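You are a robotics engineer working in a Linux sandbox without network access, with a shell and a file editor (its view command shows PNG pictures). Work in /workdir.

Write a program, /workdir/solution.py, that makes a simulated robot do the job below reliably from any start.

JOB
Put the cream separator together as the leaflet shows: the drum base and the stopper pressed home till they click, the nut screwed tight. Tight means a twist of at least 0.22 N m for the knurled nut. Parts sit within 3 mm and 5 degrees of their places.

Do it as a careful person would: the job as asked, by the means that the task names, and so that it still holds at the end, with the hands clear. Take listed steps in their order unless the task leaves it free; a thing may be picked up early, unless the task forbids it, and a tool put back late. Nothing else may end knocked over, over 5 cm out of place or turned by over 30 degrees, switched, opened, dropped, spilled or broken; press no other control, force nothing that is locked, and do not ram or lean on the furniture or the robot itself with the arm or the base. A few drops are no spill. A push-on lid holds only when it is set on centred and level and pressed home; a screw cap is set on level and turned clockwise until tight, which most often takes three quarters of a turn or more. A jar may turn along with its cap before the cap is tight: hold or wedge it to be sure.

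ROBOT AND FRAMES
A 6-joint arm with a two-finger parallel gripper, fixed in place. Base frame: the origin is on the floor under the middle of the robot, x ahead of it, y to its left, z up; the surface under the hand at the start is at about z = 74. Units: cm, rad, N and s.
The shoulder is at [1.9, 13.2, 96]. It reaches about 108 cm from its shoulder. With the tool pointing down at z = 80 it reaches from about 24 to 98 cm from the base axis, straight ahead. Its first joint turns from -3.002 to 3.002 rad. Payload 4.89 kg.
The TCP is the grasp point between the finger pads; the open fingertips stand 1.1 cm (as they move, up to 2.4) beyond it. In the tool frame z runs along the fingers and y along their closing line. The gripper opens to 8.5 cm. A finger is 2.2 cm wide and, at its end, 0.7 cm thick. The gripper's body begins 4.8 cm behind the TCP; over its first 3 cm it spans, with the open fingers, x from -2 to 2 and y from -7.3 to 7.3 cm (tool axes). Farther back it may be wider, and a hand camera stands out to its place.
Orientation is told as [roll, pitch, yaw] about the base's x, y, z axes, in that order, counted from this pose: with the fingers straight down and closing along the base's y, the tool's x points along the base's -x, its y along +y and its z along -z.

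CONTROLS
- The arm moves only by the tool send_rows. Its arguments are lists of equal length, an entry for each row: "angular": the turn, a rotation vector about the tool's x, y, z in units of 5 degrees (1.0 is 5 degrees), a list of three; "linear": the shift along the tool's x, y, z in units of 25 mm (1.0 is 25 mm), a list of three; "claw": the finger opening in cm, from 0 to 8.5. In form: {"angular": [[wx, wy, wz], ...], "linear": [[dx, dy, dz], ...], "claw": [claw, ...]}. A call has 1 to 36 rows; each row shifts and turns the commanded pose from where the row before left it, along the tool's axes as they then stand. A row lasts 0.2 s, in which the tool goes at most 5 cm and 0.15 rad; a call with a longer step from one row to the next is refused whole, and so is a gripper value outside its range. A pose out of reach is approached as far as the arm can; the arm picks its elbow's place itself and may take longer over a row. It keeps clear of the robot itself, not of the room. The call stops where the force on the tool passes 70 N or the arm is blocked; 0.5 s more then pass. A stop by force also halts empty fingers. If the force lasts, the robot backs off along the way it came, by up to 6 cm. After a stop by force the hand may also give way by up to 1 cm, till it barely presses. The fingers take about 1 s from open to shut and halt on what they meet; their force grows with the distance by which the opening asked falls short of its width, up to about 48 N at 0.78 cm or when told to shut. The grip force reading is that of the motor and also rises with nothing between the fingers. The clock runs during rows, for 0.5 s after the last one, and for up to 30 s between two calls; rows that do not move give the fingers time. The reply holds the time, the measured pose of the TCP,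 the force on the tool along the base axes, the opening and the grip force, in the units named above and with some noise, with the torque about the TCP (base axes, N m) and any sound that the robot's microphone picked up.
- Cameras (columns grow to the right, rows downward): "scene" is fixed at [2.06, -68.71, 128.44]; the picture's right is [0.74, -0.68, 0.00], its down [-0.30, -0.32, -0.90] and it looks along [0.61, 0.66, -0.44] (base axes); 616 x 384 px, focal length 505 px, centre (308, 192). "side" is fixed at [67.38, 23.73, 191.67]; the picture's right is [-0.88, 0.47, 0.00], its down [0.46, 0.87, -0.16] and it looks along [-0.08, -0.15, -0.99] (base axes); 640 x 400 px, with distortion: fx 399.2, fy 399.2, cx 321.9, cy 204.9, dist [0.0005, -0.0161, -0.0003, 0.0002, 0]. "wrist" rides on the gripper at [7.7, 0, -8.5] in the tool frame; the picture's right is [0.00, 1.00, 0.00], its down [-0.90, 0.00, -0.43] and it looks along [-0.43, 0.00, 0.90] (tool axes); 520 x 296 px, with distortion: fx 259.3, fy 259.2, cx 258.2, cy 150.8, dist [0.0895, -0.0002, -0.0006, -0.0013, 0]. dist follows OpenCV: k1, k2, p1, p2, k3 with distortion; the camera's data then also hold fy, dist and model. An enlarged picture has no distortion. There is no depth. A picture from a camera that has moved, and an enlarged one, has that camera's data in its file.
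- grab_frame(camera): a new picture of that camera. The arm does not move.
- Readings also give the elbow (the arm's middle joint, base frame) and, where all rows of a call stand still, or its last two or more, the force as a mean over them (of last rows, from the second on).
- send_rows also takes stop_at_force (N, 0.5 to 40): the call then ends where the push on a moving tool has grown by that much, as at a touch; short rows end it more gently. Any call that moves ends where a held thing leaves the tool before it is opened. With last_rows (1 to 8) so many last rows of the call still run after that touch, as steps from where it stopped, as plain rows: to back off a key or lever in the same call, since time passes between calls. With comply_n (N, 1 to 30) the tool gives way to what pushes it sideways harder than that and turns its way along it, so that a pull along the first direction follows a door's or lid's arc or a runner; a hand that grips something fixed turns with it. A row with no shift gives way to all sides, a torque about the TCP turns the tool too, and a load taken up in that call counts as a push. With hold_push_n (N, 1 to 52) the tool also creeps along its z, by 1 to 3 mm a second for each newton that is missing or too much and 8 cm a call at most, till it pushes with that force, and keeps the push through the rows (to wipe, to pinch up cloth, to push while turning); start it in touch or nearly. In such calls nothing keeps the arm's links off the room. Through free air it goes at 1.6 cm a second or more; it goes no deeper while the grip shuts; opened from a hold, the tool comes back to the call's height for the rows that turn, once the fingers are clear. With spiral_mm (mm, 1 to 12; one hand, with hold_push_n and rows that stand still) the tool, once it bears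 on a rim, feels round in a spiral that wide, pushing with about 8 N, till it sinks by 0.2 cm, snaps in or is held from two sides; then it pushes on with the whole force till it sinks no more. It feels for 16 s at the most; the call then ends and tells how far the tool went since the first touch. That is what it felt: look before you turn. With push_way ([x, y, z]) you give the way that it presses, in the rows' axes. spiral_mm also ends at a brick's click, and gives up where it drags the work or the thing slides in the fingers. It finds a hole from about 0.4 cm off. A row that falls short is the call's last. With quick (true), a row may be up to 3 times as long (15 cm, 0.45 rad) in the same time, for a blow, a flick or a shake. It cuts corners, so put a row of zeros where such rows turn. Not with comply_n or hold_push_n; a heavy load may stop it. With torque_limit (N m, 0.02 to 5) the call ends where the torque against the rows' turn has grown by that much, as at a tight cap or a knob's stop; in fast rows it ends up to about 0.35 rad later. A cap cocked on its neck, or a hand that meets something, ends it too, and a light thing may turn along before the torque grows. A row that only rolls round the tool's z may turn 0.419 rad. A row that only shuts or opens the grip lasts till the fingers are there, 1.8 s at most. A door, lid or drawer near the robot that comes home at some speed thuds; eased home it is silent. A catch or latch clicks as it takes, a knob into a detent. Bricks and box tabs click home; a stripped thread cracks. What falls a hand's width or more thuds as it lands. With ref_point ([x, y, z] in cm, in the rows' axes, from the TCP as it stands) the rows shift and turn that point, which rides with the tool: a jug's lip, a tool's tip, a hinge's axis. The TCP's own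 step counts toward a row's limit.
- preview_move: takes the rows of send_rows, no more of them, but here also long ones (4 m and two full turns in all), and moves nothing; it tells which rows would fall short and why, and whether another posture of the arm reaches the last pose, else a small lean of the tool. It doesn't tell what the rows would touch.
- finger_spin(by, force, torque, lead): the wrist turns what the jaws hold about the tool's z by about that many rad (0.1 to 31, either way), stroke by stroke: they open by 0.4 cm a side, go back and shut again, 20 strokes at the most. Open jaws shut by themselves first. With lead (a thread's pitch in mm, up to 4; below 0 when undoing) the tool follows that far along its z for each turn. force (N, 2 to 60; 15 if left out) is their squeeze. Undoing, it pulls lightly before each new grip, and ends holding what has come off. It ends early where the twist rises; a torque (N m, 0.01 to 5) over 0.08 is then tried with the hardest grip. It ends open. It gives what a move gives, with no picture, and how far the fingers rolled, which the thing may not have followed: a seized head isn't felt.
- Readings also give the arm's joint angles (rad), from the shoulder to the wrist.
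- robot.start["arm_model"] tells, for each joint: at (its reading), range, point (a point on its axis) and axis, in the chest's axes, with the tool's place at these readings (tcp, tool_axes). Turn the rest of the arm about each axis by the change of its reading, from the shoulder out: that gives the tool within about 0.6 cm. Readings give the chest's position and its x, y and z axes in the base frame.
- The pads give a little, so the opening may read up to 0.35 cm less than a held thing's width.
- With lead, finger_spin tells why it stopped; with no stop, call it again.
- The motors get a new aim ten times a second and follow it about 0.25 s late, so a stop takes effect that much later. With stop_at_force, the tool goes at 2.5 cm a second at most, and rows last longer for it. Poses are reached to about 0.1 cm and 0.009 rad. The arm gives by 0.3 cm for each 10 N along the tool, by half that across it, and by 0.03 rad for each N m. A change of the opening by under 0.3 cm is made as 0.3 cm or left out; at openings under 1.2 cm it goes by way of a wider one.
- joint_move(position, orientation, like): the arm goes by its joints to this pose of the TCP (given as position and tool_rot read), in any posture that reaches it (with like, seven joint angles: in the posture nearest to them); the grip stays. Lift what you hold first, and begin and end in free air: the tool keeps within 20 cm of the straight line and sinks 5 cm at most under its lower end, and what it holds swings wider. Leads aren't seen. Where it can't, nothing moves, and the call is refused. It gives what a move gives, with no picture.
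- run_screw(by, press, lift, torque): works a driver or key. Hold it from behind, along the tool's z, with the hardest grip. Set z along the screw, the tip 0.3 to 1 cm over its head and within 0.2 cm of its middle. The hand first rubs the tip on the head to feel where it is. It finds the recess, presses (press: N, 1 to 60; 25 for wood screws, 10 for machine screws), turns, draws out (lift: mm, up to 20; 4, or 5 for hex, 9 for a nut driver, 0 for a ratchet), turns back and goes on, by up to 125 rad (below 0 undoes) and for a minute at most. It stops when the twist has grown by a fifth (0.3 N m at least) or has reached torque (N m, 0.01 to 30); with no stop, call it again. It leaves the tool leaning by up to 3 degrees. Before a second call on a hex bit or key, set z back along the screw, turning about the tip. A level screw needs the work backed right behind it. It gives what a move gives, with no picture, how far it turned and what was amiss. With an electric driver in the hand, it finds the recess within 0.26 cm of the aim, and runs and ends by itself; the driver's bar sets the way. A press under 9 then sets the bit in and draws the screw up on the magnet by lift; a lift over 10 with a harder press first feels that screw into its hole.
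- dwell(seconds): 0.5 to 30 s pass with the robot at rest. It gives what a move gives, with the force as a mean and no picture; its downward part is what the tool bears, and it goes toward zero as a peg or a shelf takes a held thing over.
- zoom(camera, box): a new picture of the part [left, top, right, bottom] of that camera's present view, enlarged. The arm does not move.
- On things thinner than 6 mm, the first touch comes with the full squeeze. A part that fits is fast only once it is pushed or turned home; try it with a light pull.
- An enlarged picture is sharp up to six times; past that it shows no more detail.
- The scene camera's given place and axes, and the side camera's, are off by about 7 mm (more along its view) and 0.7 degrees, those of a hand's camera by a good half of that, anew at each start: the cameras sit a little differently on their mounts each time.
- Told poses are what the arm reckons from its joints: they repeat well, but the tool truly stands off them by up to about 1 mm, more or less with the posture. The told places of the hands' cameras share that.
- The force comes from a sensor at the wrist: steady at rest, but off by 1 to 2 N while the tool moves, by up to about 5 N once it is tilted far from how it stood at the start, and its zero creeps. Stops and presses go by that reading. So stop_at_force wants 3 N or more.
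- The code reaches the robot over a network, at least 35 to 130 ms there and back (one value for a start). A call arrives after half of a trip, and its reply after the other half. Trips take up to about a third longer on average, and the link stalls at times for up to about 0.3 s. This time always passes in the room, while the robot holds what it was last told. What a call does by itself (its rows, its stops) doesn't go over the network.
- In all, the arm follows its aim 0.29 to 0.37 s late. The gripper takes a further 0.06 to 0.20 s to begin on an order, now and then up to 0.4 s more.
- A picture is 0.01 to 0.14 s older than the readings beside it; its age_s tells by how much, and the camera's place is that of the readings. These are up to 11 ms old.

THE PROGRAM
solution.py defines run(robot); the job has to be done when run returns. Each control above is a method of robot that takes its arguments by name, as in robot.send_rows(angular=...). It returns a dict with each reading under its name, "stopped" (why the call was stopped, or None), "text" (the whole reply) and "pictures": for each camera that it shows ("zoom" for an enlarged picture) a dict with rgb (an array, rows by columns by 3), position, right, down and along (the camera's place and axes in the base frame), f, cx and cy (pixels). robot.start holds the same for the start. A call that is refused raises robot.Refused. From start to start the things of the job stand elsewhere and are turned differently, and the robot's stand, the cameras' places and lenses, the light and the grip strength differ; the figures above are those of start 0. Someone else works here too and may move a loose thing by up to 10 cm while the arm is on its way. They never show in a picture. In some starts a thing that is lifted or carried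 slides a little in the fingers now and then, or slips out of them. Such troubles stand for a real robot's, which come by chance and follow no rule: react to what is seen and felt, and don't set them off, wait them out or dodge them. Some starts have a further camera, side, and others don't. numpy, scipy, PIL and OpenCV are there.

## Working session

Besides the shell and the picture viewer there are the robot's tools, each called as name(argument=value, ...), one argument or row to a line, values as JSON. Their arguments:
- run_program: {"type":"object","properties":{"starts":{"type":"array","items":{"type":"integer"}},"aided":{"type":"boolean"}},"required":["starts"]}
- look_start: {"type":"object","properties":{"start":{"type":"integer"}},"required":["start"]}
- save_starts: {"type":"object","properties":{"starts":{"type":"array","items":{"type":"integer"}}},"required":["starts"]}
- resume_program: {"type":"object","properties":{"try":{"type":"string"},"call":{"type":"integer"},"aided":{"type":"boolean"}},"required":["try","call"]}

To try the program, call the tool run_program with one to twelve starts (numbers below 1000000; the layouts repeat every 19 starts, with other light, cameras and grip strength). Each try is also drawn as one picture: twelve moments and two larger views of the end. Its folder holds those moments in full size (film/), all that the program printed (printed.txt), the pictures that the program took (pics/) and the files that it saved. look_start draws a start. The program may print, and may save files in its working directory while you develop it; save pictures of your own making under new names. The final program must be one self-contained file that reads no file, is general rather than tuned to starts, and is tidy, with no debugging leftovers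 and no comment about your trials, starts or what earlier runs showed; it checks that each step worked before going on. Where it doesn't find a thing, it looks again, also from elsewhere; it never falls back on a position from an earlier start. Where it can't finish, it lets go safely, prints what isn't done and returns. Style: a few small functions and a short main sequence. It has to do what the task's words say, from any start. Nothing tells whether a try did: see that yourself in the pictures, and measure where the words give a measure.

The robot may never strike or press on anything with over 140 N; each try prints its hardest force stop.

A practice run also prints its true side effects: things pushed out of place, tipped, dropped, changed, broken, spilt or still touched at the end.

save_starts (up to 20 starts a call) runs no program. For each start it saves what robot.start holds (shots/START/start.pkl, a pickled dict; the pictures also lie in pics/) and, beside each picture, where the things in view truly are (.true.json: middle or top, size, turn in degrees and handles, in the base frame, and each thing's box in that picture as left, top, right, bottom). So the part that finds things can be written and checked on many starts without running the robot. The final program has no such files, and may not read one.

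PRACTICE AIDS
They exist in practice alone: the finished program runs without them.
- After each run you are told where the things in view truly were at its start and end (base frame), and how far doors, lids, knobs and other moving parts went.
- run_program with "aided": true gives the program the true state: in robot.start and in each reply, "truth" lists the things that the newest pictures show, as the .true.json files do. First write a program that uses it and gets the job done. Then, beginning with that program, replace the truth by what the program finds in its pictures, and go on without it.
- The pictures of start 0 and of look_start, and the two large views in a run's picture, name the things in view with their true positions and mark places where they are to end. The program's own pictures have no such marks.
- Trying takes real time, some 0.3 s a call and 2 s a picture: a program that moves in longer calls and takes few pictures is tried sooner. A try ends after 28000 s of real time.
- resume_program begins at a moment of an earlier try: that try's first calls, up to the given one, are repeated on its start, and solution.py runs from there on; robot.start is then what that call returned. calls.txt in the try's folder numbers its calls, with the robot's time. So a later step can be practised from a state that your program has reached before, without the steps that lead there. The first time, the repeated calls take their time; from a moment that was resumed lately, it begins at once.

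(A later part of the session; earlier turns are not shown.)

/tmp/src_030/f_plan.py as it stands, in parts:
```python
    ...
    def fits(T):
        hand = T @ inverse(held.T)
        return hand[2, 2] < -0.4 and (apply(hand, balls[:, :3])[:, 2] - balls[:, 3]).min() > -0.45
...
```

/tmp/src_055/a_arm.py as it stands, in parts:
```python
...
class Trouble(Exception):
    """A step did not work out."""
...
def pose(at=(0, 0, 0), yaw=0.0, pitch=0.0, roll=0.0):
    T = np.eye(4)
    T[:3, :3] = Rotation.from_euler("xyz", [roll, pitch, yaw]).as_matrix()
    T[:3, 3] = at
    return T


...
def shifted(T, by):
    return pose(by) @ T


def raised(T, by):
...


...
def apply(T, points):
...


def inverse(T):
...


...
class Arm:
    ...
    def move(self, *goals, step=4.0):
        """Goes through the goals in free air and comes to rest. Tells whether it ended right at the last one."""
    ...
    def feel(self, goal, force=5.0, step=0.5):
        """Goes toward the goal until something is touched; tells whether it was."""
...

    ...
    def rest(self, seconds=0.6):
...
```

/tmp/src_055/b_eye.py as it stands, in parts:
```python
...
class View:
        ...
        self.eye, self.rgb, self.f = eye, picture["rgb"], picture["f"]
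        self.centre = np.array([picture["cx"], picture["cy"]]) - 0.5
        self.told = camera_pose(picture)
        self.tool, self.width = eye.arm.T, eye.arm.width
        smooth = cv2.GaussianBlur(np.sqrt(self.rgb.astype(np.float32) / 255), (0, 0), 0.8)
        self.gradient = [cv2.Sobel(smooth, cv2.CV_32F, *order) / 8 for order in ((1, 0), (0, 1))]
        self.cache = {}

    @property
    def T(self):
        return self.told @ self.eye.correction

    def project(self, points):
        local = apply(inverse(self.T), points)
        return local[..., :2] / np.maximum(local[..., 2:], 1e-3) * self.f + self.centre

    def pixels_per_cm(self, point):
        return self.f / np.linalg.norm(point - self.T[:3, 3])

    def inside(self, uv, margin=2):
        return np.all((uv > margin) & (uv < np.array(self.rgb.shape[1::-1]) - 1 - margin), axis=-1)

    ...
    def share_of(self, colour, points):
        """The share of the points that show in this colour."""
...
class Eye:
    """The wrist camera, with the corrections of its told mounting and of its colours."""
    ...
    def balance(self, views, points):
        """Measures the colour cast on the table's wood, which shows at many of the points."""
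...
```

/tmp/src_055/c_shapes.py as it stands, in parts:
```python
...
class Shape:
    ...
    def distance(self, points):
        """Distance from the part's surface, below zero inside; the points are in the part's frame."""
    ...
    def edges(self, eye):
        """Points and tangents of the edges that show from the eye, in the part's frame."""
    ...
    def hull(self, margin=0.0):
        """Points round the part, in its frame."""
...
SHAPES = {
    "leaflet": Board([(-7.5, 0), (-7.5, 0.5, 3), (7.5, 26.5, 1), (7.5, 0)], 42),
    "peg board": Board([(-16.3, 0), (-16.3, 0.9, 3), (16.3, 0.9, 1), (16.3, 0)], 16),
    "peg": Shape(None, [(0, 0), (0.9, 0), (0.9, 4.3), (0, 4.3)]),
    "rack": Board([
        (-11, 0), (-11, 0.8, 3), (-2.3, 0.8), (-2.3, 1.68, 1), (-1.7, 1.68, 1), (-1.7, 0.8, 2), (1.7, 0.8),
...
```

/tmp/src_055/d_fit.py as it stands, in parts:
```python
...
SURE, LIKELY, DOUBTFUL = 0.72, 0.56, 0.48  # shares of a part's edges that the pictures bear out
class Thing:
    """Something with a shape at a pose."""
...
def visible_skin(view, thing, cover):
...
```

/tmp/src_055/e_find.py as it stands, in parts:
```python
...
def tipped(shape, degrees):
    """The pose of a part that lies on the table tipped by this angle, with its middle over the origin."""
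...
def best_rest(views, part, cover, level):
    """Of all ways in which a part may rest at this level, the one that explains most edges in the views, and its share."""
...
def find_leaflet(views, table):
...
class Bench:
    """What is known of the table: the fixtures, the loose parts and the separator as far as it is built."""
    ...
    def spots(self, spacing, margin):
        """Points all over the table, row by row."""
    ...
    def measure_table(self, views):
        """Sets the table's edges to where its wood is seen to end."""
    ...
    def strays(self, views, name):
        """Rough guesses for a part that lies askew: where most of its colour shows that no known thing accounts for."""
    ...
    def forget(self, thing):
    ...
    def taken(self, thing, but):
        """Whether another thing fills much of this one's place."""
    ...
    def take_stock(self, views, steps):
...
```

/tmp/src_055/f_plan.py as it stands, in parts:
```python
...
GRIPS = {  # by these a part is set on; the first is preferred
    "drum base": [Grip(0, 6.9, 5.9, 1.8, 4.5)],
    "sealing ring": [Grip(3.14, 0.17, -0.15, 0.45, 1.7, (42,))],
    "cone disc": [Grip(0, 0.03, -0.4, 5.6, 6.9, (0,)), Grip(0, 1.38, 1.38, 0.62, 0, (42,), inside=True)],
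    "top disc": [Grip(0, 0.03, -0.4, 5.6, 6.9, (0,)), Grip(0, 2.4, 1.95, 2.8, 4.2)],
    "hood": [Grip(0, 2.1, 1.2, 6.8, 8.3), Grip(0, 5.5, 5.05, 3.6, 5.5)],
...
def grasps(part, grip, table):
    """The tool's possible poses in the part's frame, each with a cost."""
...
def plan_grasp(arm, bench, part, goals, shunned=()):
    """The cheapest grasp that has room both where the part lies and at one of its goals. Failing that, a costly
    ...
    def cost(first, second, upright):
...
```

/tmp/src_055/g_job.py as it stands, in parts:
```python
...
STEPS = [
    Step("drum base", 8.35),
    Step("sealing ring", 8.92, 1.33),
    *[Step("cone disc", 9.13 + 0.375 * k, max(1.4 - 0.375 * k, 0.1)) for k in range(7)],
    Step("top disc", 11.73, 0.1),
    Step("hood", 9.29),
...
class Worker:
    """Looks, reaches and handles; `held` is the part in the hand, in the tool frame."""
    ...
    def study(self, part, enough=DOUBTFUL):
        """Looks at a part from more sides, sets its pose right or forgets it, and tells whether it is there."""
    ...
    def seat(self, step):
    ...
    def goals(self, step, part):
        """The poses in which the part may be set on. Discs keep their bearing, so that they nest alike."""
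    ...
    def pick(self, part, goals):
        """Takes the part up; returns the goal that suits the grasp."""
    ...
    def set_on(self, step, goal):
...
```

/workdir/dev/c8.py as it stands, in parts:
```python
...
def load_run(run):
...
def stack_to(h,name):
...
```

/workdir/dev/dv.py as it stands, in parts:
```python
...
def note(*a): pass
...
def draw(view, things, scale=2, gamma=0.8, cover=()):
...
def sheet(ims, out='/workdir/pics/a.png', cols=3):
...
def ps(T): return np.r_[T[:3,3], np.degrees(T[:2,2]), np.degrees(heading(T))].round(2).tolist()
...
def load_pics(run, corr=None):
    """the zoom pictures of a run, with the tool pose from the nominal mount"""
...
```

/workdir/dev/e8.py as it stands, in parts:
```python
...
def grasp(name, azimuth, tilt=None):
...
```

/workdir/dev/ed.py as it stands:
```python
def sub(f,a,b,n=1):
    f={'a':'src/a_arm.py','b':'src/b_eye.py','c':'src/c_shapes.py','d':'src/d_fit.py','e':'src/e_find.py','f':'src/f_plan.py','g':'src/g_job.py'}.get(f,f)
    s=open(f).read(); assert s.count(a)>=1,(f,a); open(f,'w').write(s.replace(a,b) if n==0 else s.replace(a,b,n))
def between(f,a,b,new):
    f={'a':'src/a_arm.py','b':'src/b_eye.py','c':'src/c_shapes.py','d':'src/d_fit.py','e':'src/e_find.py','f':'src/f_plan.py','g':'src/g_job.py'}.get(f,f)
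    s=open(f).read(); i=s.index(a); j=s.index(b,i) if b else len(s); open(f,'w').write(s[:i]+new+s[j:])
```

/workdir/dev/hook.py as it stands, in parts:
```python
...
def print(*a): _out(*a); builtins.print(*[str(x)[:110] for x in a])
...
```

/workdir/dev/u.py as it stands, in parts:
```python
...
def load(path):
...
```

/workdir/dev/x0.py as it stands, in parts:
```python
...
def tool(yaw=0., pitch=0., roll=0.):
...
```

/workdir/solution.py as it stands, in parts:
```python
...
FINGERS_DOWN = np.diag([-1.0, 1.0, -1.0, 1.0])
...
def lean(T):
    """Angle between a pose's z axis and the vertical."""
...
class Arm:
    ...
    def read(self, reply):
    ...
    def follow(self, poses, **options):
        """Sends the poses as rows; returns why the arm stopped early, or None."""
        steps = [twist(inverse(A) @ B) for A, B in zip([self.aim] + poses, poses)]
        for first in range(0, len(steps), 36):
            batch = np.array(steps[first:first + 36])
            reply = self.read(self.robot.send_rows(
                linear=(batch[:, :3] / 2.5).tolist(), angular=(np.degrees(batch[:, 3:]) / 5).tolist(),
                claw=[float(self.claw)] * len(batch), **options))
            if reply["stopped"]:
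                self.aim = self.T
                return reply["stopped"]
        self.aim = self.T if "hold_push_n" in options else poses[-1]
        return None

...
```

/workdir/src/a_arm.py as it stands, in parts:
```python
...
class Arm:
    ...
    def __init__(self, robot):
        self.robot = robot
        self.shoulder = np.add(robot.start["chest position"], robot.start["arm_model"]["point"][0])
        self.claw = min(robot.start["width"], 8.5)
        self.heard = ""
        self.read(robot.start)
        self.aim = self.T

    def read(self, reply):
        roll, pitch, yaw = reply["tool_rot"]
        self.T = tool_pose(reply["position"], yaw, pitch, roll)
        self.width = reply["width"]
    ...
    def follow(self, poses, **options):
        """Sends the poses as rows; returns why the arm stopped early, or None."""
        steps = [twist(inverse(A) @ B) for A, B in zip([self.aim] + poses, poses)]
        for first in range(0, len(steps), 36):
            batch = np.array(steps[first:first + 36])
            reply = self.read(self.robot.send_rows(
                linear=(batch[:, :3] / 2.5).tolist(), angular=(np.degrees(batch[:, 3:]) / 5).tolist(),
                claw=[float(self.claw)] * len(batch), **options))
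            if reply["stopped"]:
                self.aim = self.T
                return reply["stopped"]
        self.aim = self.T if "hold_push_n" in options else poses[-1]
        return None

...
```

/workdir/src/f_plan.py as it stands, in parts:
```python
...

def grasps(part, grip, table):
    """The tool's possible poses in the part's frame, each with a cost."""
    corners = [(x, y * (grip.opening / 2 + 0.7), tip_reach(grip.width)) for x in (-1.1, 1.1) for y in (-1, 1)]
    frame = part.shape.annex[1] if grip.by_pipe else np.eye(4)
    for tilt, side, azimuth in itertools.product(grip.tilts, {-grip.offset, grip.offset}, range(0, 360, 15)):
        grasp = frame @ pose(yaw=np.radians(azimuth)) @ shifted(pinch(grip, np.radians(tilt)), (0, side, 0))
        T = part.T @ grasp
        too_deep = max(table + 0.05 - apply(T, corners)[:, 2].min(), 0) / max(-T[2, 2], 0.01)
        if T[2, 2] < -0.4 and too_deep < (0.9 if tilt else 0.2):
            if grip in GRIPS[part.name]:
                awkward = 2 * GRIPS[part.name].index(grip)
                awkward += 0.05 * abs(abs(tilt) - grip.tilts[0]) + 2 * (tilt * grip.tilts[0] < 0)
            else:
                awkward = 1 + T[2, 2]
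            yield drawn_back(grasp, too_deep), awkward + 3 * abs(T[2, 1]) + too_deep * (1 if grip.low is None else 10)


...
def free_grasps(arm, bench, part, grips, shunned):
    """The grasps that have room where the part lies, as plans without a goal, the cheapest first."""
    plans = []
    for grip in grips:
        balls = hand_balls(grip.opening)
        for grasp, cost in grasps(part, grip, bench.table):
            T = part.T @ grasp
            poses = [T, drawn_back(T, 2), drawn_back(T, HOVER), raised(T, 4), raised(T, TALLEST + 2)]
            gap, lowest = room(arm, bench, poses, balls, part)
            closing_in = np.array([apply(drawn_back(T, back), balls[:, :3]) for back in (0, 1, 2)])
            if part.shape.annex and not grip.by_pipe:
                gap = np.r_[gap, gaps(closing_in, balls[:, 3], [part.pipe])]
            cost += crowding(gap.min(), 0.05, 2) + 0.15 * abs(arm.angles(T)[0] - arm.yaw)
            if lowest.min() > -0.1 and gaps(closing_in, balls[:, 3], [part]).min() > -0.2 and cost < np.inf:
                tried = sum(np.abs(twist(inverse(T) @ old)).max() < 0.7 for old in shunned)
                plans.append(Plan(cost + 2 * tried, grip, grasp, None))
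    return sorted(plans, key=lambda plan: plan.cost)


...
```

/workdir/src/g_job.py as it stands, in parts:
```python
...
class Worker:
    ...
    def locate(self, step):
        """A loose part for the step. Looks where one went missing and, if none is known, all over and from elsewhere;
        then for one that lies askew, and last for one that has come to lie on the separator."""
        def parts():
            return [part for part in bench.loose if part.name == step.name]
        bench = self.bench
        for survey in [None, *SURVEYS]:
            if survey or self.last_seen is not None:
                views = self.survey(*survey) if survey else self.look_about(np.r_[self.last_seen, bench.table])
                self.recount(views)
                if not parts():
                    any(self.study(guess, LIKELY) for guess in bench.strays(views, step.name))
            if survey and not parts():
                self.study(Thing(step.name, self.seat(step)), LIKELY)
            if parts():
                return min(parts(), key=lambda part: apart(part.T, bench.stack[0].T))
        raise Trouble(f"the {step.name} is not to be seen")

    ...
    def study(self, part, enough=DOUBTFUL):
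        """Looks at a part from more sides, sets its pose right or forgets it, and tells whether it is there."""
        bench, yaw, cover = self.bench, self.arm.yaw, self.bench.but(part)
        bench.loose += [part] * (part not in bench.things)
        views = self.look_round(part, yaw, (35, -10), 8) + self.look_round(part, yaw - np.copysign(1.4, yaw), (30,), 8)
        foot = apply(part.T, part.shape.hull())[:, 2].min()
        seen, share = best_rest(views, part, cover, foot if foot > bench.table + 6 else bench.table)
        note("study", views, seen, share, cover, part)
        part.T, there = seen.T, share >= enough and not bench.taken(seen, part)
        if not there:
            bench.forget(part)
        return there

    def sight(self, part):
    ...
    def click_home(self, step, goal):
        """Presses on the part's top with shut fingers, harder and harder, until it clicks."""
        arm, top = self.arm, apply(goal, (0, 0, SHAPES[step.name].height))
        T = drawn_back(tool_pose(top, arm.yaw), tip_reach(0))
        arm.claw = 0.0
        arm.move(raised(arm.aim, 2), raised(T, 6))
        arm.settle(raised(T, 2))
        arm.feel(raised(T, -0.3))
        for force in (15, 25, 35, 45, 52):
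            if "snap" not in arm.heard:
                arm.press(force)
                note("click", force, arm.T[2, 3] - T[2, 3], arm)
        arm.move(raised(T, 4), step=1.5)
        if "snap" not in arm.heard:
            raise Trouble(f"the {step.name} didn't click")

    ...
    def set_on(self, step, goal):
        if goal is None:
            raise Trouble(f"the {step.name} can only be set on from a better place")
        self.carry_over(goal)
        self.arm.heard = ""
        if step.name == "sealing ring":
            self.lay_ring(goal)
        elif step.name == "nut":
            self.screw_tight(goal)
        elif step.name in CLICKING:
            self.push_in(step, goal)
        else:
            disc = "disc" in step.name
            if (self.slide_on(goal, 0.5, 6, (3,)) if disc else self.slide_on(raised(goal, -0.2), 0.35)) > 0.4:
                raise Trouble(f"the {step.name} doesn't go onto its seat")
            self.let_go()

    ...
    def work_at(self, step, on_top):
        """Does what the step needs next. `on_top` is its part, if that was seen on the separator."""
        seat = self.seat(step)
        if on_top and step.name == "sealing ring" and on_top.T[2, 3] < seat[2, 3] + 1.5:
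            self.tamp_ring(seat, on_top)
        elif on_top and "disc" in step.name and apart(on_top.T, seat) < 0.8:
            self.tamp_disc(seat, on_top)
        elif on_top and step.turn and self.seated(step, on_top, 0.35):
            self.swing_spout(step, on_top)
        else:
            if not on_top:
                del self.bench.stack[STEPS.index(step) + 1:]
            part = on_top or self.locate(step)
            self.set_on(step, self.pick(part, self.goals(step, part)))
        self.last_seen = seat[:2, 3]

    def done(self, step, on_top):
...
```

```bash
cd /workdir && cp /tmp/final_055.py solution.py; cat build.sh; cat dev/e15.py | head -50; cat > /tmp/t7.py <<'E'
exec(open('dev/c8.py').read())
get,nums,eye,h=load_run('055_start134')
for n in (489,513,538,553,556,625,627):
    v=get(n); print(n,v.tool[:3,3].round(1),'tool z',v.tool[:3,2].round(2),'x',v.tool[:3,0].round(2),'tilt',round(np.degrees(lean(v.tool@FINGERS_DOWN))))
print(ps(h.T))
E
python3 /tmp/t7.py; sed -n 506,530p runs/055_start134/calls.txt | sed 's/ s / /; s/send_rows/R/' | tr '\n' ';'; sed -n 1,94p src/c_shapes.py
```

```text
#!/bin/bash
# dev build: sources + hooks (+ an experiment)
cd /workdir; cat src/*.py dev/hook.py "$@" > solution.py; python3 -c "exec(open('solution.py').read())"

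# drops parts on purpose, with the drum left out
DROPS = {"skim milk spout": ("seat", (0.9, 0.5), 1.5), "cream spout": ("float chamber", (-6, 1), 7), "float chamber": ("milk bowl", (-9, 3), 10),
         "float": ("milk bowl", (2, 2), 10), "stopper": ("peg board", (2, 2), 7)}
_set_on = Worker.set_on
def _dropping(self, step, goal):
    if step.name not in DROPS or goal is None:
        return _set_on(self, step, goal)
    where, off, high = DROPS.pop(step.name); arm = self.arm
    if where == "seat":
        self.carry_over(goal); arm.move(shifted(goal, (*off, high)) @ inverse(self.held.T), step=1)
    else:
        at = [t for t in self.bench.things if t.name == where][0].T[:3, 3] + (*off, high)
        now = arm.T @ self.held.T
        self.travel(shifted(arm.aim, at - now[:3, 3]))
    print("DROP", step.name)
    arm.grip(arm.width + 1.5); arm.rest(1); arm.move(raised(arm.aim, 4)); arm.grip(0)
    raise Trouble("dropped on purpose")
Worker.set_on = _dropping
_bearings = Worker.get_bearings
def _skip(self):
    _bearings(self)
    self.bench.stack += [Thing(s.name, self.seat(s)) for s in STEPS[:12]]
    del self.todo[:12]
Worker.get_bearings = _skip
Bench.missing = lambda self, name, steps: max([step.name for step in steps].count(name) - [thing.name for thing in self.loose].count(name), 0)
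489 [57.7 54.3 82.7] tool z [ 0.09 -0.24 -0.97] x [-0.92 -0.39  0.01] tilt 15
513 [52.3 50.5 83. ] tool z [ 0.22 -0.   -0.98] x [-0.9  -0.38 -0.2 ] tilt 13
538 [50.4 50.9 82.6] tool z [ 0.45 -0.04 -0.89] x [0.81 0.44 0.38] tilt 27
553 [53.5 50.5 81.1] tool z [ 0.25  0.04 -0.97] x [0.9  0.36 0.25] tilt 15
556 [ 52.6   5.7 109.2] tool z [ 0.88 -0.28 -0.38] x [-0.37  0.11 -0.92] tilt 67
625 [ 53.2 -13.   80.7] tool z [ 0.43  0.45 -0.78] x [-0.57 -0.54 -0.62] tilt 39
627 [ 55.   6. 110.] tool z [-0.41 -0.58 -0.7 ] x [-0.41 -0.58  0.71] tilt 45
[54.15, 5.02, 73.96, -0.0, -0.0, 0.0]
506 1269.1 zoom;507 1270.5 R;508 1271.8 R;509 1275.2 R;510 1277.1 R;511 1278.4 R;512 1279.4 R;513 1280.7 R;514 1282.0 R;515 1283.4 R;516 1285.2 R;517 1286.5 R;518 1287.6 R;519 1288.8 R;520 1290.1 R;521 1291.5 R;522 1293.4 R;523 1294.7 R;524 1295.8 R;525 1297.0 R;526 1298.3 R;527 1299.7 R;528 1301.7 R;529 1302.9 R;530 1304.0 R;

# ---------------------------------------------------------------- the parts' shapes

class Shape:
    """A turned part. `outline` lists its section as (radius, height) from the foot; corners marked with a third
    number show as edges: 1 for a circle, 2 for the flank up to the next corner, 3 for both. `wires` are further
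    straight edges, and `annex` is a shape that is fixed to it, with its pose."""

    CELL, PAD, SIDES = 0.025, 8, (-1, 1)

    def __init__(self, colour, outline, wires=(), annex=None):
        self.section = np.array([corner[:2] for corner in outline], float)
        marks = [corner[2] if len(corner) > 2 else 0 for corner in outline]
        self.circles = self.section[[m in (1, 3) for m in marks]]
        self.flanks = [self.section[i:i + 2] for i, m in enumerate(marks) if m in (2, 3)]
        self.colour, self.wires, self.annex = colour, wires, annex
        self.radius, self.height = np.abs(self.section).max(0)
        self.middle, self.bound = np.array([0, 0, self.height / 2]), np.hypot(self.radius, self.height / 2)
        self.skin = np.concatenate([ring(r, z, int(6 + 3 * abs(r)))[0] for a, b in zip(self.section, self.section[1:])
                                    for r, z in np.linspace(a, b, int(np.linalg.norm(b - a) / 0.7) + 3)[1:-1]])
        self.corner = np.array([-self.radius, 0]) - self.PAD
        solid = np.zeros(np.int_((np.array([self.height, 2 * self.radius]) + 2 * self.PAD) / self.CELL), np.uint8)
        for side in self.SIDES:
            cv2.fillPoly(solid, [np.round((self.section * [side, 1] - self.corner) / self.CELL).astype(np.int32)], 1)
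        outer, inner = (cv2.distanceTransform(mask, cv2.DIST_L2, 5) for mask in (1 - solid, solid))
        self.field = self.CELL * (outer - inner)

    def section_distance(self, across, height):
        rows, columns = (np.int_((value - low) / self.CELL + 0.5).clip(0, n - 1)
                         for value, low, n in zip((height, across), self.corner[::-1], self.field.shape))
        return self.field[rows, columns]

    def body_distance(self, points):
        return self.section_distance(np.hypot(points[..., 0], points[..., 1]), points[..., 2])

    def distance(self, points):
        """Distance from the part's surface, below zero inside; the points are in the part's frame."""
        gap = self.body_distance(points)
        return np.minimum(gap, self.annex[0].distance(apply(inverse(self.annex[1]), points))) if self.annex else gap

    def hides(self, points, eye):
        """Which points the part covers, seen from the eye; all in the part's frame."""
        sight, length = unit(eye - points), np.linalg.norm(eye - points, axis=1)
        nearest = ((self.middle - points) * sight).sum(1)
        near = np.linalg.norm(points + nearest.clip(0, length)[:, None] * sight - self.middle, axis=1) < self.bound
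        entry = np.maximum(nearest[near] - self.bound, 0.12)
        steps = (entry[:, None] + np.arange(0, 2 * self.bound, 0.1)).clip(0, length[near, None])
        near[near] = (self.body_distance(points[near, None] + sight[near, None] * steps[..., None]) < -0.06).any(1)
        if self.annex:
            back = inverse(self.annex[1])
            near |= self.annex[0].hides(apply(back, points), apply(back, eye))
        return near

    def edges(self, eye):
        """Points and tangents of the edges that show from the eye, in the part's frame."""
        lines = [ring(r, z, int(np.clip(20 * r, 28, 90))) for r, z in self.circles]
        lines += [segment(*wire) for wire in self.wires]
        for (r0, z0), (r1, z1) in self.flanks:
            cosine = (r0 + (eye[2] - z0) * (r1 - r0) / (z1 - z0)) / max(np.hypot(*eye[:2]), 1e-6)
            for side in (-1, 1) if abs(cosine) < 0.95 else ():
                angle = np.arctan2(eye[1], eye[0]) + side * np.arccos(cosine)
                lines.append(segment(*[(r * np.cos(angle), r * np.sin(angle), z) for r, z in ((r0, z0), (r1, z1))]))
        if self.annex:
            annex, T = self.annex
            points, tangents = annex.edges(apply(inverse(T), eye))
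            lines.append((apply(T, points), tangents @ T[:3, :3].T))
        points, tangents = (np.concatenate(column) for column in zip(*lines))
        shown = ~self.hides(points, eye)
        return points[shown], tangents[shown]

    def hull(self, margin=0.0):
        """Points round the part, in its frame."""
        points = [ring(r + margin, z, 12)[0] for r, z in self.section]
        return np.concatenate(points + ([apply(self.annex[1], self.annex[0].hull(margin))] if self.annex else []))


class Board(Shape):
    """Something with the same section (x, height) all across its width."""

    SIDES = (1,)

    def __init__(self, outline, width, annex=None):
        super().__init__(None, outline, annex=annex)
        self.half = width / 2
        self.bound = np.hypot(self.bound, self.half)
        self.wires = [((x, -self.half, z), (x, self.half, z)) for x, z in self.circles]
        self.wires += [np.insert(flank, 1, y, axis=1) for flank in self.flanks for y in (-self.half, self.half)]
        self.circles = self.flanks = ()

    def body_distance(self, points):
        return np.maximum(self.section_distance(points[..., 0], points[..., 2]), np.abs(points[..., 1]) - self.half)
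```

```bash
cd /workdir && cat > /tmp/e.py <<'E'
exec(open('dev/ed.py').read())
sub('a','''                self.aim = self.T
                return reply["stopped"]
''','''                self.aim = self.T
                if "left the tool" in reply["stopped"]:
                    raise Trouble("the part slipped out of the fingers")
                return reply["stopped"]
''')
sub('a','"""Sends the poses as rows; returns why the arm stopped early, or None."""','"""Sends the poses as rows; returns why the arm stopped early, or None. Losing a part is trouble."""')
sub('d','''    @property
    def pipe(self):''','''    @property
    def lowest(self):
        return apply(self.T, self.shape.hull())[:, 2].min()

    @property
    def pipe(self):''')
sub('g','''        foot = apply(part.T, part.shape.hull())[:, 2].min()
        seen, share = best_rest(views, part, cover, foot if foot > bench.table + 6 else bench.table)
''','''        seen, share = best_rest(views, part, cover, part.lowest if part.lowest > bench.table + 6 else bench.table)
''')
sub('g','''        self.arm.heard = ""
''','''        self.arm.heard, self.last_seen = "", goal[:2, 3]
''')
sub('g','''            self.set_on(step, self.pick(part, self.goals(step, part)))
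        self.last_seen = seat[:2, 3]
''','''            self.set_on(step, self.pick(part, self.goals(step, part)))
''')
sub('g','''        arm.feel(raised(T, -0.3))
        for force in (15, 25, 35, 45, 52):
''','''        standing = arm.feel(raised(T, -0.6))
        for force in (15, 25, 35, 45, 52) * standing:
''')
sub('f','''def grasps(part, grip, table):
    """The tool's possible poses in the part's frame, each with a cost."""
''','''def grasps(part, grip, floor):
    """The tool's possible poses in the part's frame that keep the fingertips above the floor, each with a cost."""
''')
sub('f','max(table + 0.05 - apply','max(floor + 0.05 - apply')
sub('f','''    plans = []
    for grip in grips:''','''    plans, propped = [], part.lying and part.lowest > bench.table + 0.5
    for grip in grips:''')
sub('f','grasps(part, grip, bench.table):','grasps(part, grip, part.lowest + 0.15 if propped else bench.table):')
E
python3 /tmp/e.py; cat > /tmp/t8.py <<'E'
exec(open('dev/c8.py').read())
get,nums,eye,h=load_run('055_start132')
st=pickle.load(open('/workdir/shots/0/start.pkl','rb')); w=Worker(NS(start=st)); b=w.bench; b.table=h.T[2,3]; H=h.T[:2,3]; b.edges=np.array([H+(-22,-70),H+(48,70)]); b.stack=stack_to(h,'milk bowl')
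step=STEPS[-1]; part=Thing('stopper',w.seat(step)); views=[get(n,1.5) for n in (513,515,517)]
t=time.time(); s,sh=best_rest(views,part,b.stack,part.lowest); print(round(sh,2),(s.T[:3,3]-h.T[:3,3]).round(2),s.T[:3,2].round(2),round(s.lowest-b.table,2),round(time.time()-t)); sheet([draw(v,[s],.9,cover=b.stack) for v in views])
def show(p):
    pl=plan_grasp(w.arm,b,p,w.goals(step,p))
    return None if pl is None else (round(float(pl.cost),1),pl.grip.height,pl.grip.opening,round(np.degrees(lean(p.T@pl.grasp@FINGERS_DOWN))),pl.goal is not None)
print(show(s))
rng=np.random.default_rng(1); bowl=b.stack[-1]; n=0
pts=np.r_[SHAPES['stopper'].skin,SHAPES['stopper'].hull()]
while n<16:
    d,al,yaw=rng.uniform(1.7,3.6),rng.uniform(-1.2,1.2),rng.uniform(-3,3)
    p=Thing('stopper',pose((*H,b.table+20.47),yaw)@pose((al,d*rng.choice((-1,1)),0))@tipped(SHAPES['stopper'],84.6))
    if bowl.distance(apply(p.T,pts)).min()<-0.08: continue
    n+=1; print(round(d,1),round(al,1),show(p))
E
python3 /tmp/t8.py
```

```text
0.57 [ 4.28 -0.48 20.84] [-0.93 -0.35  0.1 ] 20.29 5
(12.9, 7, 3.7, 14, False)
2.3 -0.2 (12.7, 7, 3.7, 15, False)
2.5 0.1 (12.6, 7, 3.7, 15, False)
2.7 -0.4 (13.4, 7, 3.7, 15, False)
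2.3 -0.1 (12.7, 7, 3.7, 15, False)
2.1 -0.6 None
2.2 -0.0 (12.6, 7, 3.7, 15, False)
1.8 0.3 (12.7, 7, 3.7, 15, False)
2.0 -0.0 (12.6, 7, 3.7, 15, False)
2.2 0.6 (12.9, 7, 3.7, 15, False)
2.4 -0.4 (13.5, 7, 3.7, 15, False)
2.0 -0.2 (12.7, 7, 3.7, 15, False)
2.4 0.5 (13.2, 7, 3.7, 15, False)
2.3 0.1 (12.7, 7, 3.7, 15, False)
2.2 -0.6 None
2.2 0.6 (12.9, 7, 3.7, 15, False)
2.4 -0.2 (12.9, 7, 3.7, 15, False)
```

View /workdir/pics/a.png

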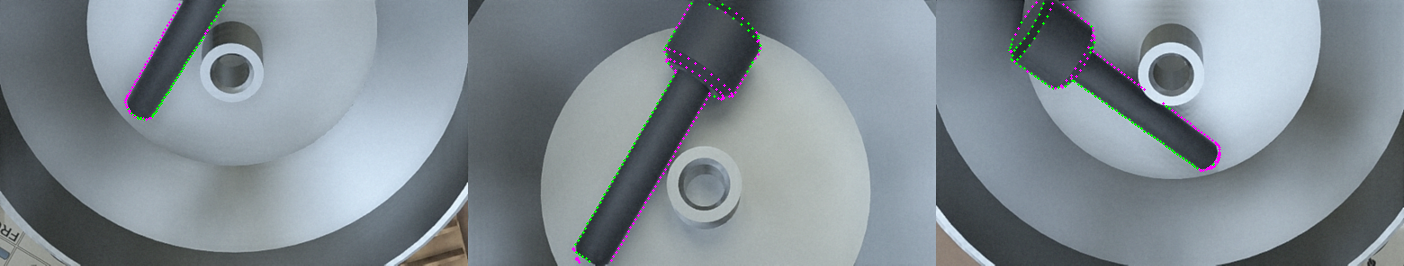

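```bash
cd /workdir && cat > /tmp/t9.py <<'E'
exec(open('dev/c8.py').read())
get,nums,eye,h=load_run('055_start132')
out=[get(n) for n in nums[:20]]; n=2
while abs(out[n].f-out[2].f)<2: n+=1
sv=out[2:n]; b=Bench(74.); b.measure_table(out[:n]); b.fixtures=find_leaflet(sv,b.table); b.stack=[h]; b.table=h.T[2,3]; b.take_stock(sv,STEPS)
S=dict(corr=eye.correction.tolist(),cast=eye.cast.tolist(),H=h.T.tolist(),edges=b.edges.tolist(),fx=[(t.name,t.T.round(4).tolist()) for t in b.fixtures])
open('dev/e17.py','w').write('\n_S = %r\n'%S+'''
def _given(self):
    b = self.bench
    self.eye.correction, self.eye.cast, b.edges = np.array(_S['corr']), np.array(_S['cast']), np.array(_S['edges'])
    b.stack = [Thing('housing', np.array(_S['H']))]; b.table = b.stack[0].T[2, 3]
    b.fixtures = [Thing(n, np.array(T)) for n, T in _S['fx']]
    b.stack += [Thing(s.name, self.seat(s)) for s in STEPS[:-1]]
    del self.todo[:-1]
Worker.get_bearings = _given
Bench.missing = lambda self, name, steps: max([step.name for step in steps].count(name) - [thing.name for thing in self.loose].count(name), 0)
_work, _first = Worker.work_at, [True]
def _slipped(self, step, on_top):
    if _first:
        _first.pop(); self.grip = GRIPS['stopper'][0]; self.arm.claw = 0.0
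        self.held = Thing('stopper', inverse(self.arm.T) @ raised(self.seat(step), 2.6))
        raise Trouble('the part slipped out of the fingers')
    _work(self, step, on_top)
Worker.work_at = _slipped
''')
print([t.name for t in b.fixtures])
E
python3 /tmp/t9.py && ./build.sh dev/e17.py
```

```text
['leaflet', 'peg', 'peg', 'peg', 'peg', 'peg', 'peg', 'peg', 'peg', 'peg board', 'rack']
```

resume_program(
  try="055_start132",
  call=402,
)

```text
start 132: the program crashed; ended at 1008 s after 0 calls; force stops 0; side effects: sk stopper is still touched; picture: runs/057_start132/film.png
truly, at the start (base frame, cm): sealing ring middle [73.5, 34.4, 75.9], turned -103.0 degrees; cone disc middle [53.6, 43.5, 77.1], turned -92.0 degrees; cone disc middle [53.3, 35.0, 77.1], turned -92.0 degrees; cone disc middle [53.0, 26.5, 77.1], turned -92.0 degrees; cone disc middle [52.7, 18.0, 77.1], turned -92.0 degrees; cone disc middle [62.1, 43.2, 77.1], turned -92.0 degrees; cone disc middle [61.8, 34.7, 77.1], turned -92.0 degrees; cone disc middle [61.5, 26.2, 77.1], turned -92.0 degrees; top disc middle [61.2, 17.7, 77.5], turned -92.0 degrees; drum hood middle [57.8, 6.8, 77.0], turned -98.0 degrees; skim milk spout middle [59.8, -15.1, 76.9], turned -81.0 degrees; cream spout middle [56.7, -34.4, 76.1], turned 14.0 degrees; float chamber middle [74.4, -15.6, 75.9], turned -80.0 degrees; yellow float middle [91.8, -13.6, 74.8], turned -41.0 degrees; milk bowl middle [78.6, -36.5, 77.5], turned -115.0 degrees; drum base middle [81.2, 8.8, 77.9], turned -39.0 degrees
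truly, at the end (base frame, cm): skim milk spout middle [68.0, 2.9, 84.7], turned 109.0 degrees; cream spout middle [68.2, -2.1, 88.9], turned -110.0 degrees; float chamber middle [68.9, -0.1, 92.1], turned -79.0 degrees; milk bowl middle [68.8, -0.1, 96.7], turned -114.0 degrees; bowl stopper middle [68.8, -0.1, 98.6], turned -161.0 degrees; leaflet middle [99.6, 19.5, 87.3], turned -85.0 degrees; peg board middle [57.4, 30.6, 76.2], turned -92.0 degrees
Traceback (most recent call last):
  File "solution.py", line 1626, in run
    worker = Worker(robot)
  File "solution.py", line 1135, in __init__
    self.eye, self.bench = Eye(self.arm), Bench(74.0)
                           ~~~^^^^^^^^^^
  File "solution.py", line 341, in __init__
    self.arm, self.lens = arm, arm.robot.start["pictures"]["wrist"]
                               ~~~~~~~~~~~~~~~~~~~~~~~~~~~^^^^^^^^^
KeyError: 'wrist'
```

```bash
cd /workdir; cut -c1-150 $(ls -d runs/057_*)/notes.txt | head -70
```

```text
cut: runs/057_start132/notes.txt: No such file or directory
```

```bash
cd /workdir && python3 - <<'E'
import pickle
s=open('dev/e17.py').read()
s=s[:s.index('_work, _first')]
st=pickle.load(open('shots/0/start.pkl','rb'))
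s+='''
_work, _first = Worker.work_at, [True]
_DROPS = [(-1.2, 1.0, 3.0), (0.2, -1.6, 2.6)]
def _drop(self, off):
    arm = self.arm
    arm.move(raised(arm.aim, 3), step=1); arm.move(shifted(self.seat(STEPS[-1]), off) @ inverse(self.held.T), step=1)
    arm.grip(4); arm.rest(1.5); arm.move(raised(arm.aim, 3)); arm.grip(0); print('DROP')
    raise Trouble('the part slipped out of the fingers')
def _slipped(self, step, on_top):
    if _first:
        _first.pop(); self.grip = GRIPS['stopper'][0]; self.arm.claw = 0.0; print(self.arm.reply['text'][:330])
        self.held = Thing('stopper', inverse(self.arm.T) @ raised(self.seat(step), 0.3))
        if self.arm.width < 1: raise Trouble('the part slipped out of the fingers')
        _drop(self, (1.0, 1.2, 2.6))
    _work(self, step, on_top)
Worker.work_at = _slipped
_push = Worker.push_in
def _push_or_drop(self, step, goal):
    if _DROPS: _drop(self, _DROPS.pop())
    _push(self, step, goal)
Worker.push_in = _push_or_drop
_run = run
def run(robot):
    robot.start["pictures"] = robot.grab_frame(camera="wrist")["pictures"]
    robot.start.setdefault("arm_model", {"point": [%r]})
    _run(robot)
''' % [float(x) for x in st['arm_model']['point'][0]]
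open('dev/e17.py','w').write(s)
E
./build.sh dev/e17.py
```

```text
(no output)
```

resume_program(
  try="055_start132",
  call=402,
)

```text
start 132: the program ran to its end; ended at 1573 s after 245 calls; force stops 0; side effects: none; picture: runs/058_start132/film.png
truly, at the start (base frame, cm): sealing ring middle [73.5, 34.4, 75.9], turned -103.0 degrees; cone disc middle [53.6, 43.5, 77.1], turned -92.0 degrees; cone disc middle [53.3, 35.0, 77.1], turned -92.0 degrees; cone disc middle [53.0, 26.5, 77.1], turned -92.0 degrees; cone disc middle [52.7, 18.0, 77.1], turned -92.0 degrees; cone disc middle [62.1, 43.2, 77.1], turned -92.0 degrees; cone disc middle [61.8, 34.7, 77.1], turned -92.0 degrees; cone disc middle [61.5, 26.2, 77.1], turned -92.0 degrees; top disc middle [61.2, 17.7, 77.5], turned -92.0 degrees; drum hood middle [57.8, 6.8, 77.0], turned -98.0 degrees; skim milk spout middle [59.8, -15.1, 76.9], turned -81.0 degrees; cream spout middle [56.7, -34.4, 76.1], turned 14.0 degrees; float chamber middle [74.4, -15.6, 75.9], turned -80.0 degrees; yellow float middle [91.8, -13.6, 74.8], turned -41.0 degrees; milk bowl middle [78.6, -36.5, 77.5], turned -115.0 degrees; drum base middle [81.2, 8.8, 77.9], turned -39.0 degrees
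truly, at the end (base frame, cm): skim milk spout middle [68.0, 2.9, 84.7], turned 109.0 degrees; cream spout middle [68.2, -2.1, 88.9], turned -110.0 degrees; float chamber middle [68.9, -0.1, 92.1], turned -79.0 degrees; milk bowl middle [68.8, -0.1, 96.7], turned -114.0 degrees; bowl stopper middle [67.3, 1.2, 95.3], turned 167.0 degrees; leaflet middle [99.6, 19.5, 87.3], turned -85.0 degrees
t: 1007.6
position: [67.63, -0.9, 102.24]
tool_rot: [-0.003, 0.97, -2.532]
force: [-1.2, -0.4, 1.9]
mean force
DROP
Going over it again, as the part slipped out of the fingers.
Going over it again, as the stopper can only be set on from a better place.
DROP
Going over it again, as the part slipped out of the fingers.
Going over it again, as there is no room to take the stopper.
Going over it again, as there is no room to take the stopper.
Going over it again, as there is no room to take the stopper.
Stopped, as there is no room to take the stopper. Not put on: stopper.
```

```bash
cd /workdir; cut -c1-130 $(ls -d runs/058_*)/notes.txt | grep -vE "^(wrist_t|joint|elbow|chest|tool_rot)" | head -90
```

```text
corr [0.305, 0.4637, 0.9633, -0.0049, -0.006, 0.0053] housing [68.88, -0.01, 74.0, -0.0, -0.0, -0.0] loose 0 edges [-22.0, -69.0, 
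t: 1007.6
position: [67.63, -0.9, 102.24]
force: [-1.2, -0.4, 1.9]
mean force: [-1.41, -0.59, 5.62]
width: 2.32
grip_force: 36.4
DROP
   trouble [t1017 F[-1.0, -0.7, 0.3] w0.00  ]
Going over it again, as the part slipped out of the fingers.
#2 inspect stopper 0.34 d [-2.87, -0.4, -0.52] rot [-4.8, 15.3, 0.1]
#4 inspect stopper 0.25 d [0.01, -0.25, -0.43] rot [-17.0, -7.6, 0.1]
#6 study stopper 0.08 d [-0.12, 1.23, 0.69] rot [8.7, 9.1, -0.0]
#6 study stopper 0.00 d [0.0, 0.0, 0.0] rot [0.0, 0.0, 0.0]
#9 study stopper 0.01 d [-0.22, 0.38, -0.59] rot [-3.3, -3.3, 0.0]
#10 study stopper 0.20 d [-0.01, -0.55, 0.23] rot [0.3, 0.6, 0.0]
#10 study stopper 0.00 d [0.0, 0.0, 0.0] rot [0.0, 0.0, 0.0]
#11 study stopper 0.25 d [6.45, 3.37, -1.55] rot [-55.8, -31.2, 140.4]
#14 study stopper 0.57 d [0.24, 4.33, 0.71] rot [86.0, 53.3, -100.4]
#15 sight stopper 0.43 d [-0.02, 0.02, -0.0] rot [0.0, -0.0, 0.2]
#18 study stopper 0.66 d [0.01, -0.03, -0.16] rot [11.9, 20.5, -2.7]
#19 hold stopper 0.83 d [-0.03, 0.22, -0.32] rot [0.0, 0.1, 0.4]
   trouble [t1199 F[0.4, 0.8, 0.0] w2.40  ]
Going over it again, as the stopper can only be set on from a better place.
#22 study stopper 0.65 d [0.07, -0.02, -0.19] rot [0.7, 2.2, -0.7]
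#23 sight stopper 0.83 d [0.07, 0.07, -0.01] rot [0.0, -0.0, 0.0]
#24 hold stopper 0.96 d [-0.04, 0.02, 0.19] rot [0.8, -0.8, 0.2]
#25 hold stopper 0.94 d [-0.1, -0.03, 0.02] rot [0.2, 0.4, 0.0]
DROP
   trouble [t1271 F[-0.2, 2.1, 0.3] w0.00  ]
Going over it again, as the part slipped out of the fingers.
#27 inspect stopper 0.26 d [0.02, -0.2, 0.05] rot [-5.7, -11.8, 0.9]
#29 inspect stopper 0.22 d [-1.83, -0.74, -0.13] rot [-8.2, 1.7, -0.2]
#31 study stopper 0.25 d [0.62, 0.47, 9.35] rot [-69.3, 131.2, 55.0]
#31 study stopper 0.00 d [0.0, 0.0, 0.0] rot [0.0, 0.0, 0.0]
#31 study stopper 0.00 d [0.0, 0.0, 0.0] rot [0.0, 0.0, 0.0]
#32 study stopper 0.40 d [0.68, -0.91, -0.11] rot [-5.4, -0.7, -0.0]
#32 study stopper 0.00 d [0.0, 0.0, 0.0] rot [0.0, 0.0, 0.0]
#34 study stopper 0.26 d [3.43, 4.8, -0.7] rot [-73.2, -63.1, 149.0]
#37 study stopper 0.54 d [0.57, 4.78, 0.68] rot [88.2, 39.3, -89.3]
#40 study stopper 0.15 d [-7.65, 0.03, -0.45] rot [-29.4, 48.9, -20.7]
#40 study stopper 0.00 d [0.0, 0.0, 0.0] rot [0.0, 0.0, 0.0]
#43 study stopper 0.58 d [1.4, 4.44, 0.69] rot [65.4, 71.2, -66.3]
   trouble [t1538 F[0.0, 0.3, -0.1] w1.48  ]
Going over it again, as there is no room to take the stopper.
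   trouble [t1552 F[0.9, 0.2, 0.2] w1.48  ]
Going over it again, as there is no room to take the stopper.
   trouble [t1562 F[0.6, 0.5, 0.2] w1.48  ]
Going over it again, as there is no room to take the stopper.
   trouble [t1572 F[0.4, 0.6, -0.5] w1.48  ]
Stopped, as there is no room to take the stopper. Not put on: stopper.
```

```bash
cd /workdir && r=runs/058_start132; python3 mont.py pics/a.png 4 0.72 $r/d0{12,13,14,15,16,17,18,19,35,36,37,41,42,43}.jpg
```

```text
(no output)
```

View /workdir/pics/a.png

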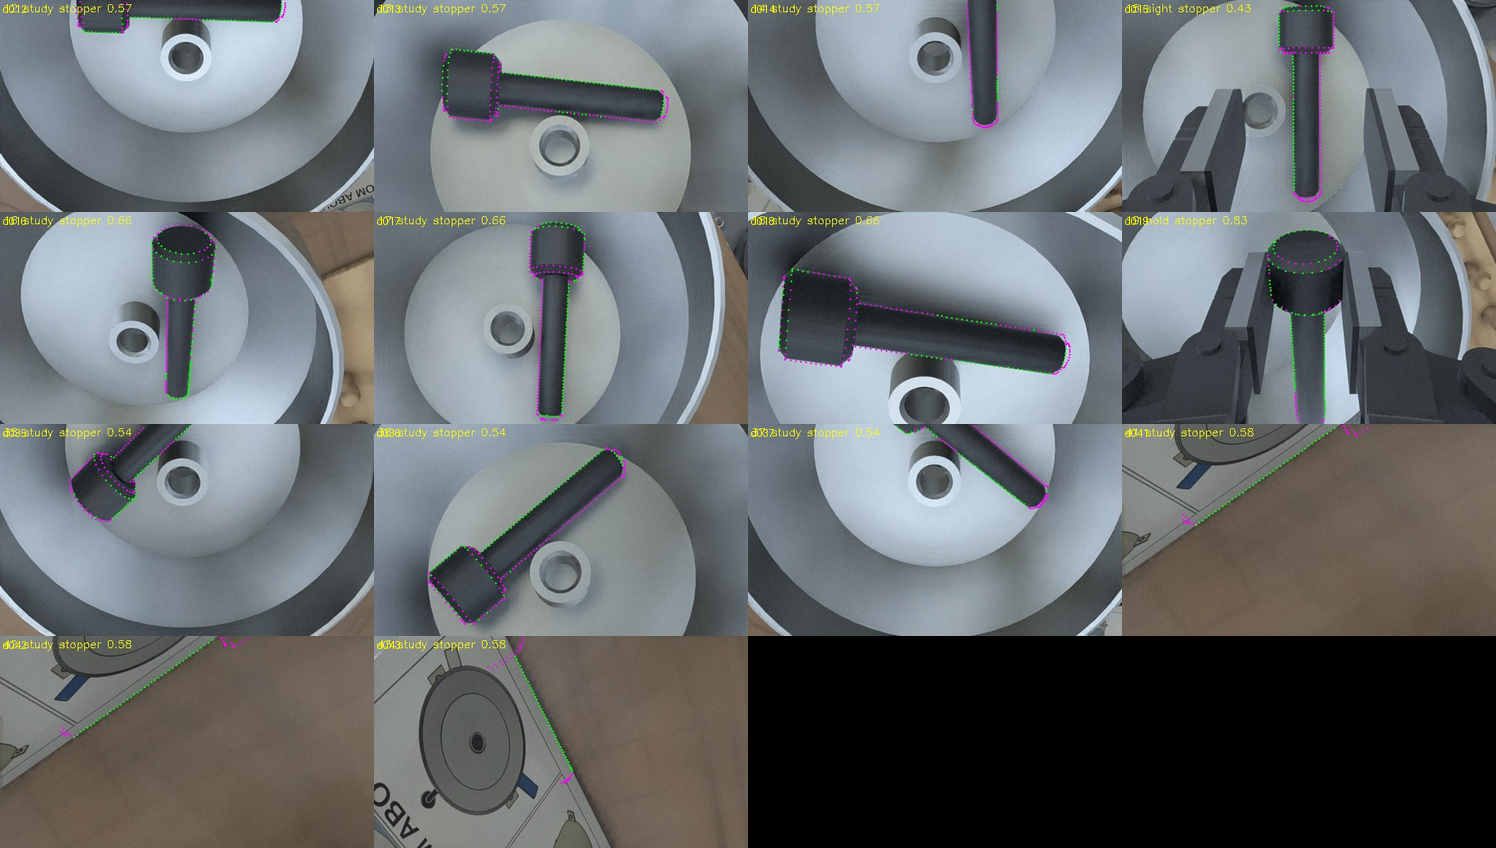

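```bash
cd /workdir && cat > /tmp/e.py <<'E'
exec(open('dev/ed.py').read())
sub('g','''                    any(self.study(guess, LIKELY) for guess in bench.strays(views, step.name))
''','''                    any(map(self.follow_up, bench.strays(views, step.name)))
''')
sub('g','''                self.study(Thing(step.name, self.seat(step)), LIKELY)
''','''                self.follow_up(Thing(step.name, self.seat(step)))
''')
sub('g','''        part.T, there = seen.T, share >= enough and not bench.taken(seen, part)
        if not there:
            bench.forget(part)
        return there
''','''        tinted = any(view.share_of(part.shape.colour, visible_skin(view, seen, cover)) > 0.15 for view in views)
        note("tinted", [round(view.share_of(part.shape.colour, visible_skin(view, seen, cover)), 2) for view in views])
        part.T, there = seen.T, share >= enough and tinted and not bench.taken(seen, part)
        if not there:
            bench.forget(part)
        return there

    def follow_up(self, guess):
        """Studies a rough guess and, if something is there, again with the camera aimed right at it."""
        return self.study(guess, 0.42) and self.study(guess, LIKELY)
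''')
E
python3 /tmp/e.py; cat > /tmp/t10.py <<'E'
# colour share of true parts in the studies of earlier runs
exec(open('dev/c8.py').read())
import collections,os
D=collections.defaultdict(list)
for f in sorted(glob.glob('runs/04[2-9]*/fits.pkl')+glob.glob('runs/05*/fits.pkl')):
    run=f.split('/')[1]; log=pickle.load(open(f,'rb')); views,eye=load_pics(run)
    if '058' in run: eye.cast=load_run('055_start132')[2].cast
    else:
        try: eye.WOOD=Eye.WOOD; Eye.balance(eye,views[:2],Bench(74.).spots(1,0))
        except Exception: continue
    for tag,name,T,vs,cover,share,corr in log:
        if tag not in('study','sight') or share<.5 or not vs or (tag=='sight' and len(D[name])>14): continue
        eye.correction=corr; cov=[Thing(*c) for c in cover]; s=Thing(name,T); out=[]
        for n,tool,wd in vs:
            v=views[n]; v.tool,v.width=tool,wd; out.append(v.share_of(s.shape.colour,visible_skin(v,s,cov)))
        D[name].append((round(float(max(out)),2),tag[:2],round(float(share),2),run[:3]))
for n,v in D.items(): print(n,len(v),sorted(v)[:4])
E
timeout 400 python3 /tmp/t10.py; ./build.sh dev/e17.py
```

```text
drum base 7 [(0.92, 'si', 0.85, '054'), (0.93, 'si', 0.85, '050'), (0.94, 'si', 0.86, '047'), (0.94, 'si', 0.89, '054')]
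sealing ring 8 [(0.85, 'si', 0.88, '047'), (0.85, 'si', 0.88, '050'), (0.9, 'si', 0.91, '054'), (0.96, 'st', 0.79, '050')]
cone disc 15 [(0.62, 'si', 0.9, '047'), (0.68, 'si', 0.84, '047'), (0.68, 'si', 0.85, '047'), (0.68, 'si', 0.95, '047')]
top disc 6 [(0.64, 'si', 0.84, '054'), (0.8, 'si', 0.91, '054'), (0.81, 'si', 0.89, '050'), (0.82, 'si', 0.85, '050')]
hood 6 [(0.54, 'si', 0.95, '054'), (0.59, 'si', 0.92, '050'), (0.61, 'si', 0.9, '054'), (0.62, 'si', 0.91, '054')]
nut 6 [(0.87, 'si', 0.97, '054'), (0.87, 'si', 1.0, '054'), (0.93, 'si', 0.94, '047'), (0.93, 'si', 0.94, '050')]
skim milk spout 24 [(0.57, 'si', 0.59, '047'), (0.62, 'si', 0.7, '047'), (0.68, 'si', 0.76, '047'), (0.75, 'si', 0.81, '047')]
cream spout 13 [(0.94, 'si', 0.91, '049'), (0.94, 'si', 0.91, '049'), (0.94, 'si', 0.92, '054'), (0.95, 'si', 0.88, '050')]
stopper 20 [(0.0, 'st', 0.57, '058'), (0.0, 'st', 0.58, '058'), (0.01, 'st', 0.54, '058'), (0.51, 'si', 0.81, '050')]
float chamber 14 [(0.62, 'si', 0.91, '054'), (0.63, 'si', 0.92, '054'), (0.68, 'si', 0.93, '049'), (0.68, 'si', 0.96, '049')]
float 11 [(0.76, 'si', 0.91, '049'), (0.86, 'st', 0.91, '049'), (0.92, 'st', 0.93, '049'), (0.93, 'si', 0.92, '049')]
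milk bowl 7 [(0.7, 'si', 0.97, '050'), (0.73, 'si', 0.98, '049'), (0.75, 'si', 0.84, '050'), (0.75, 'si', 0.98, '054')]
```

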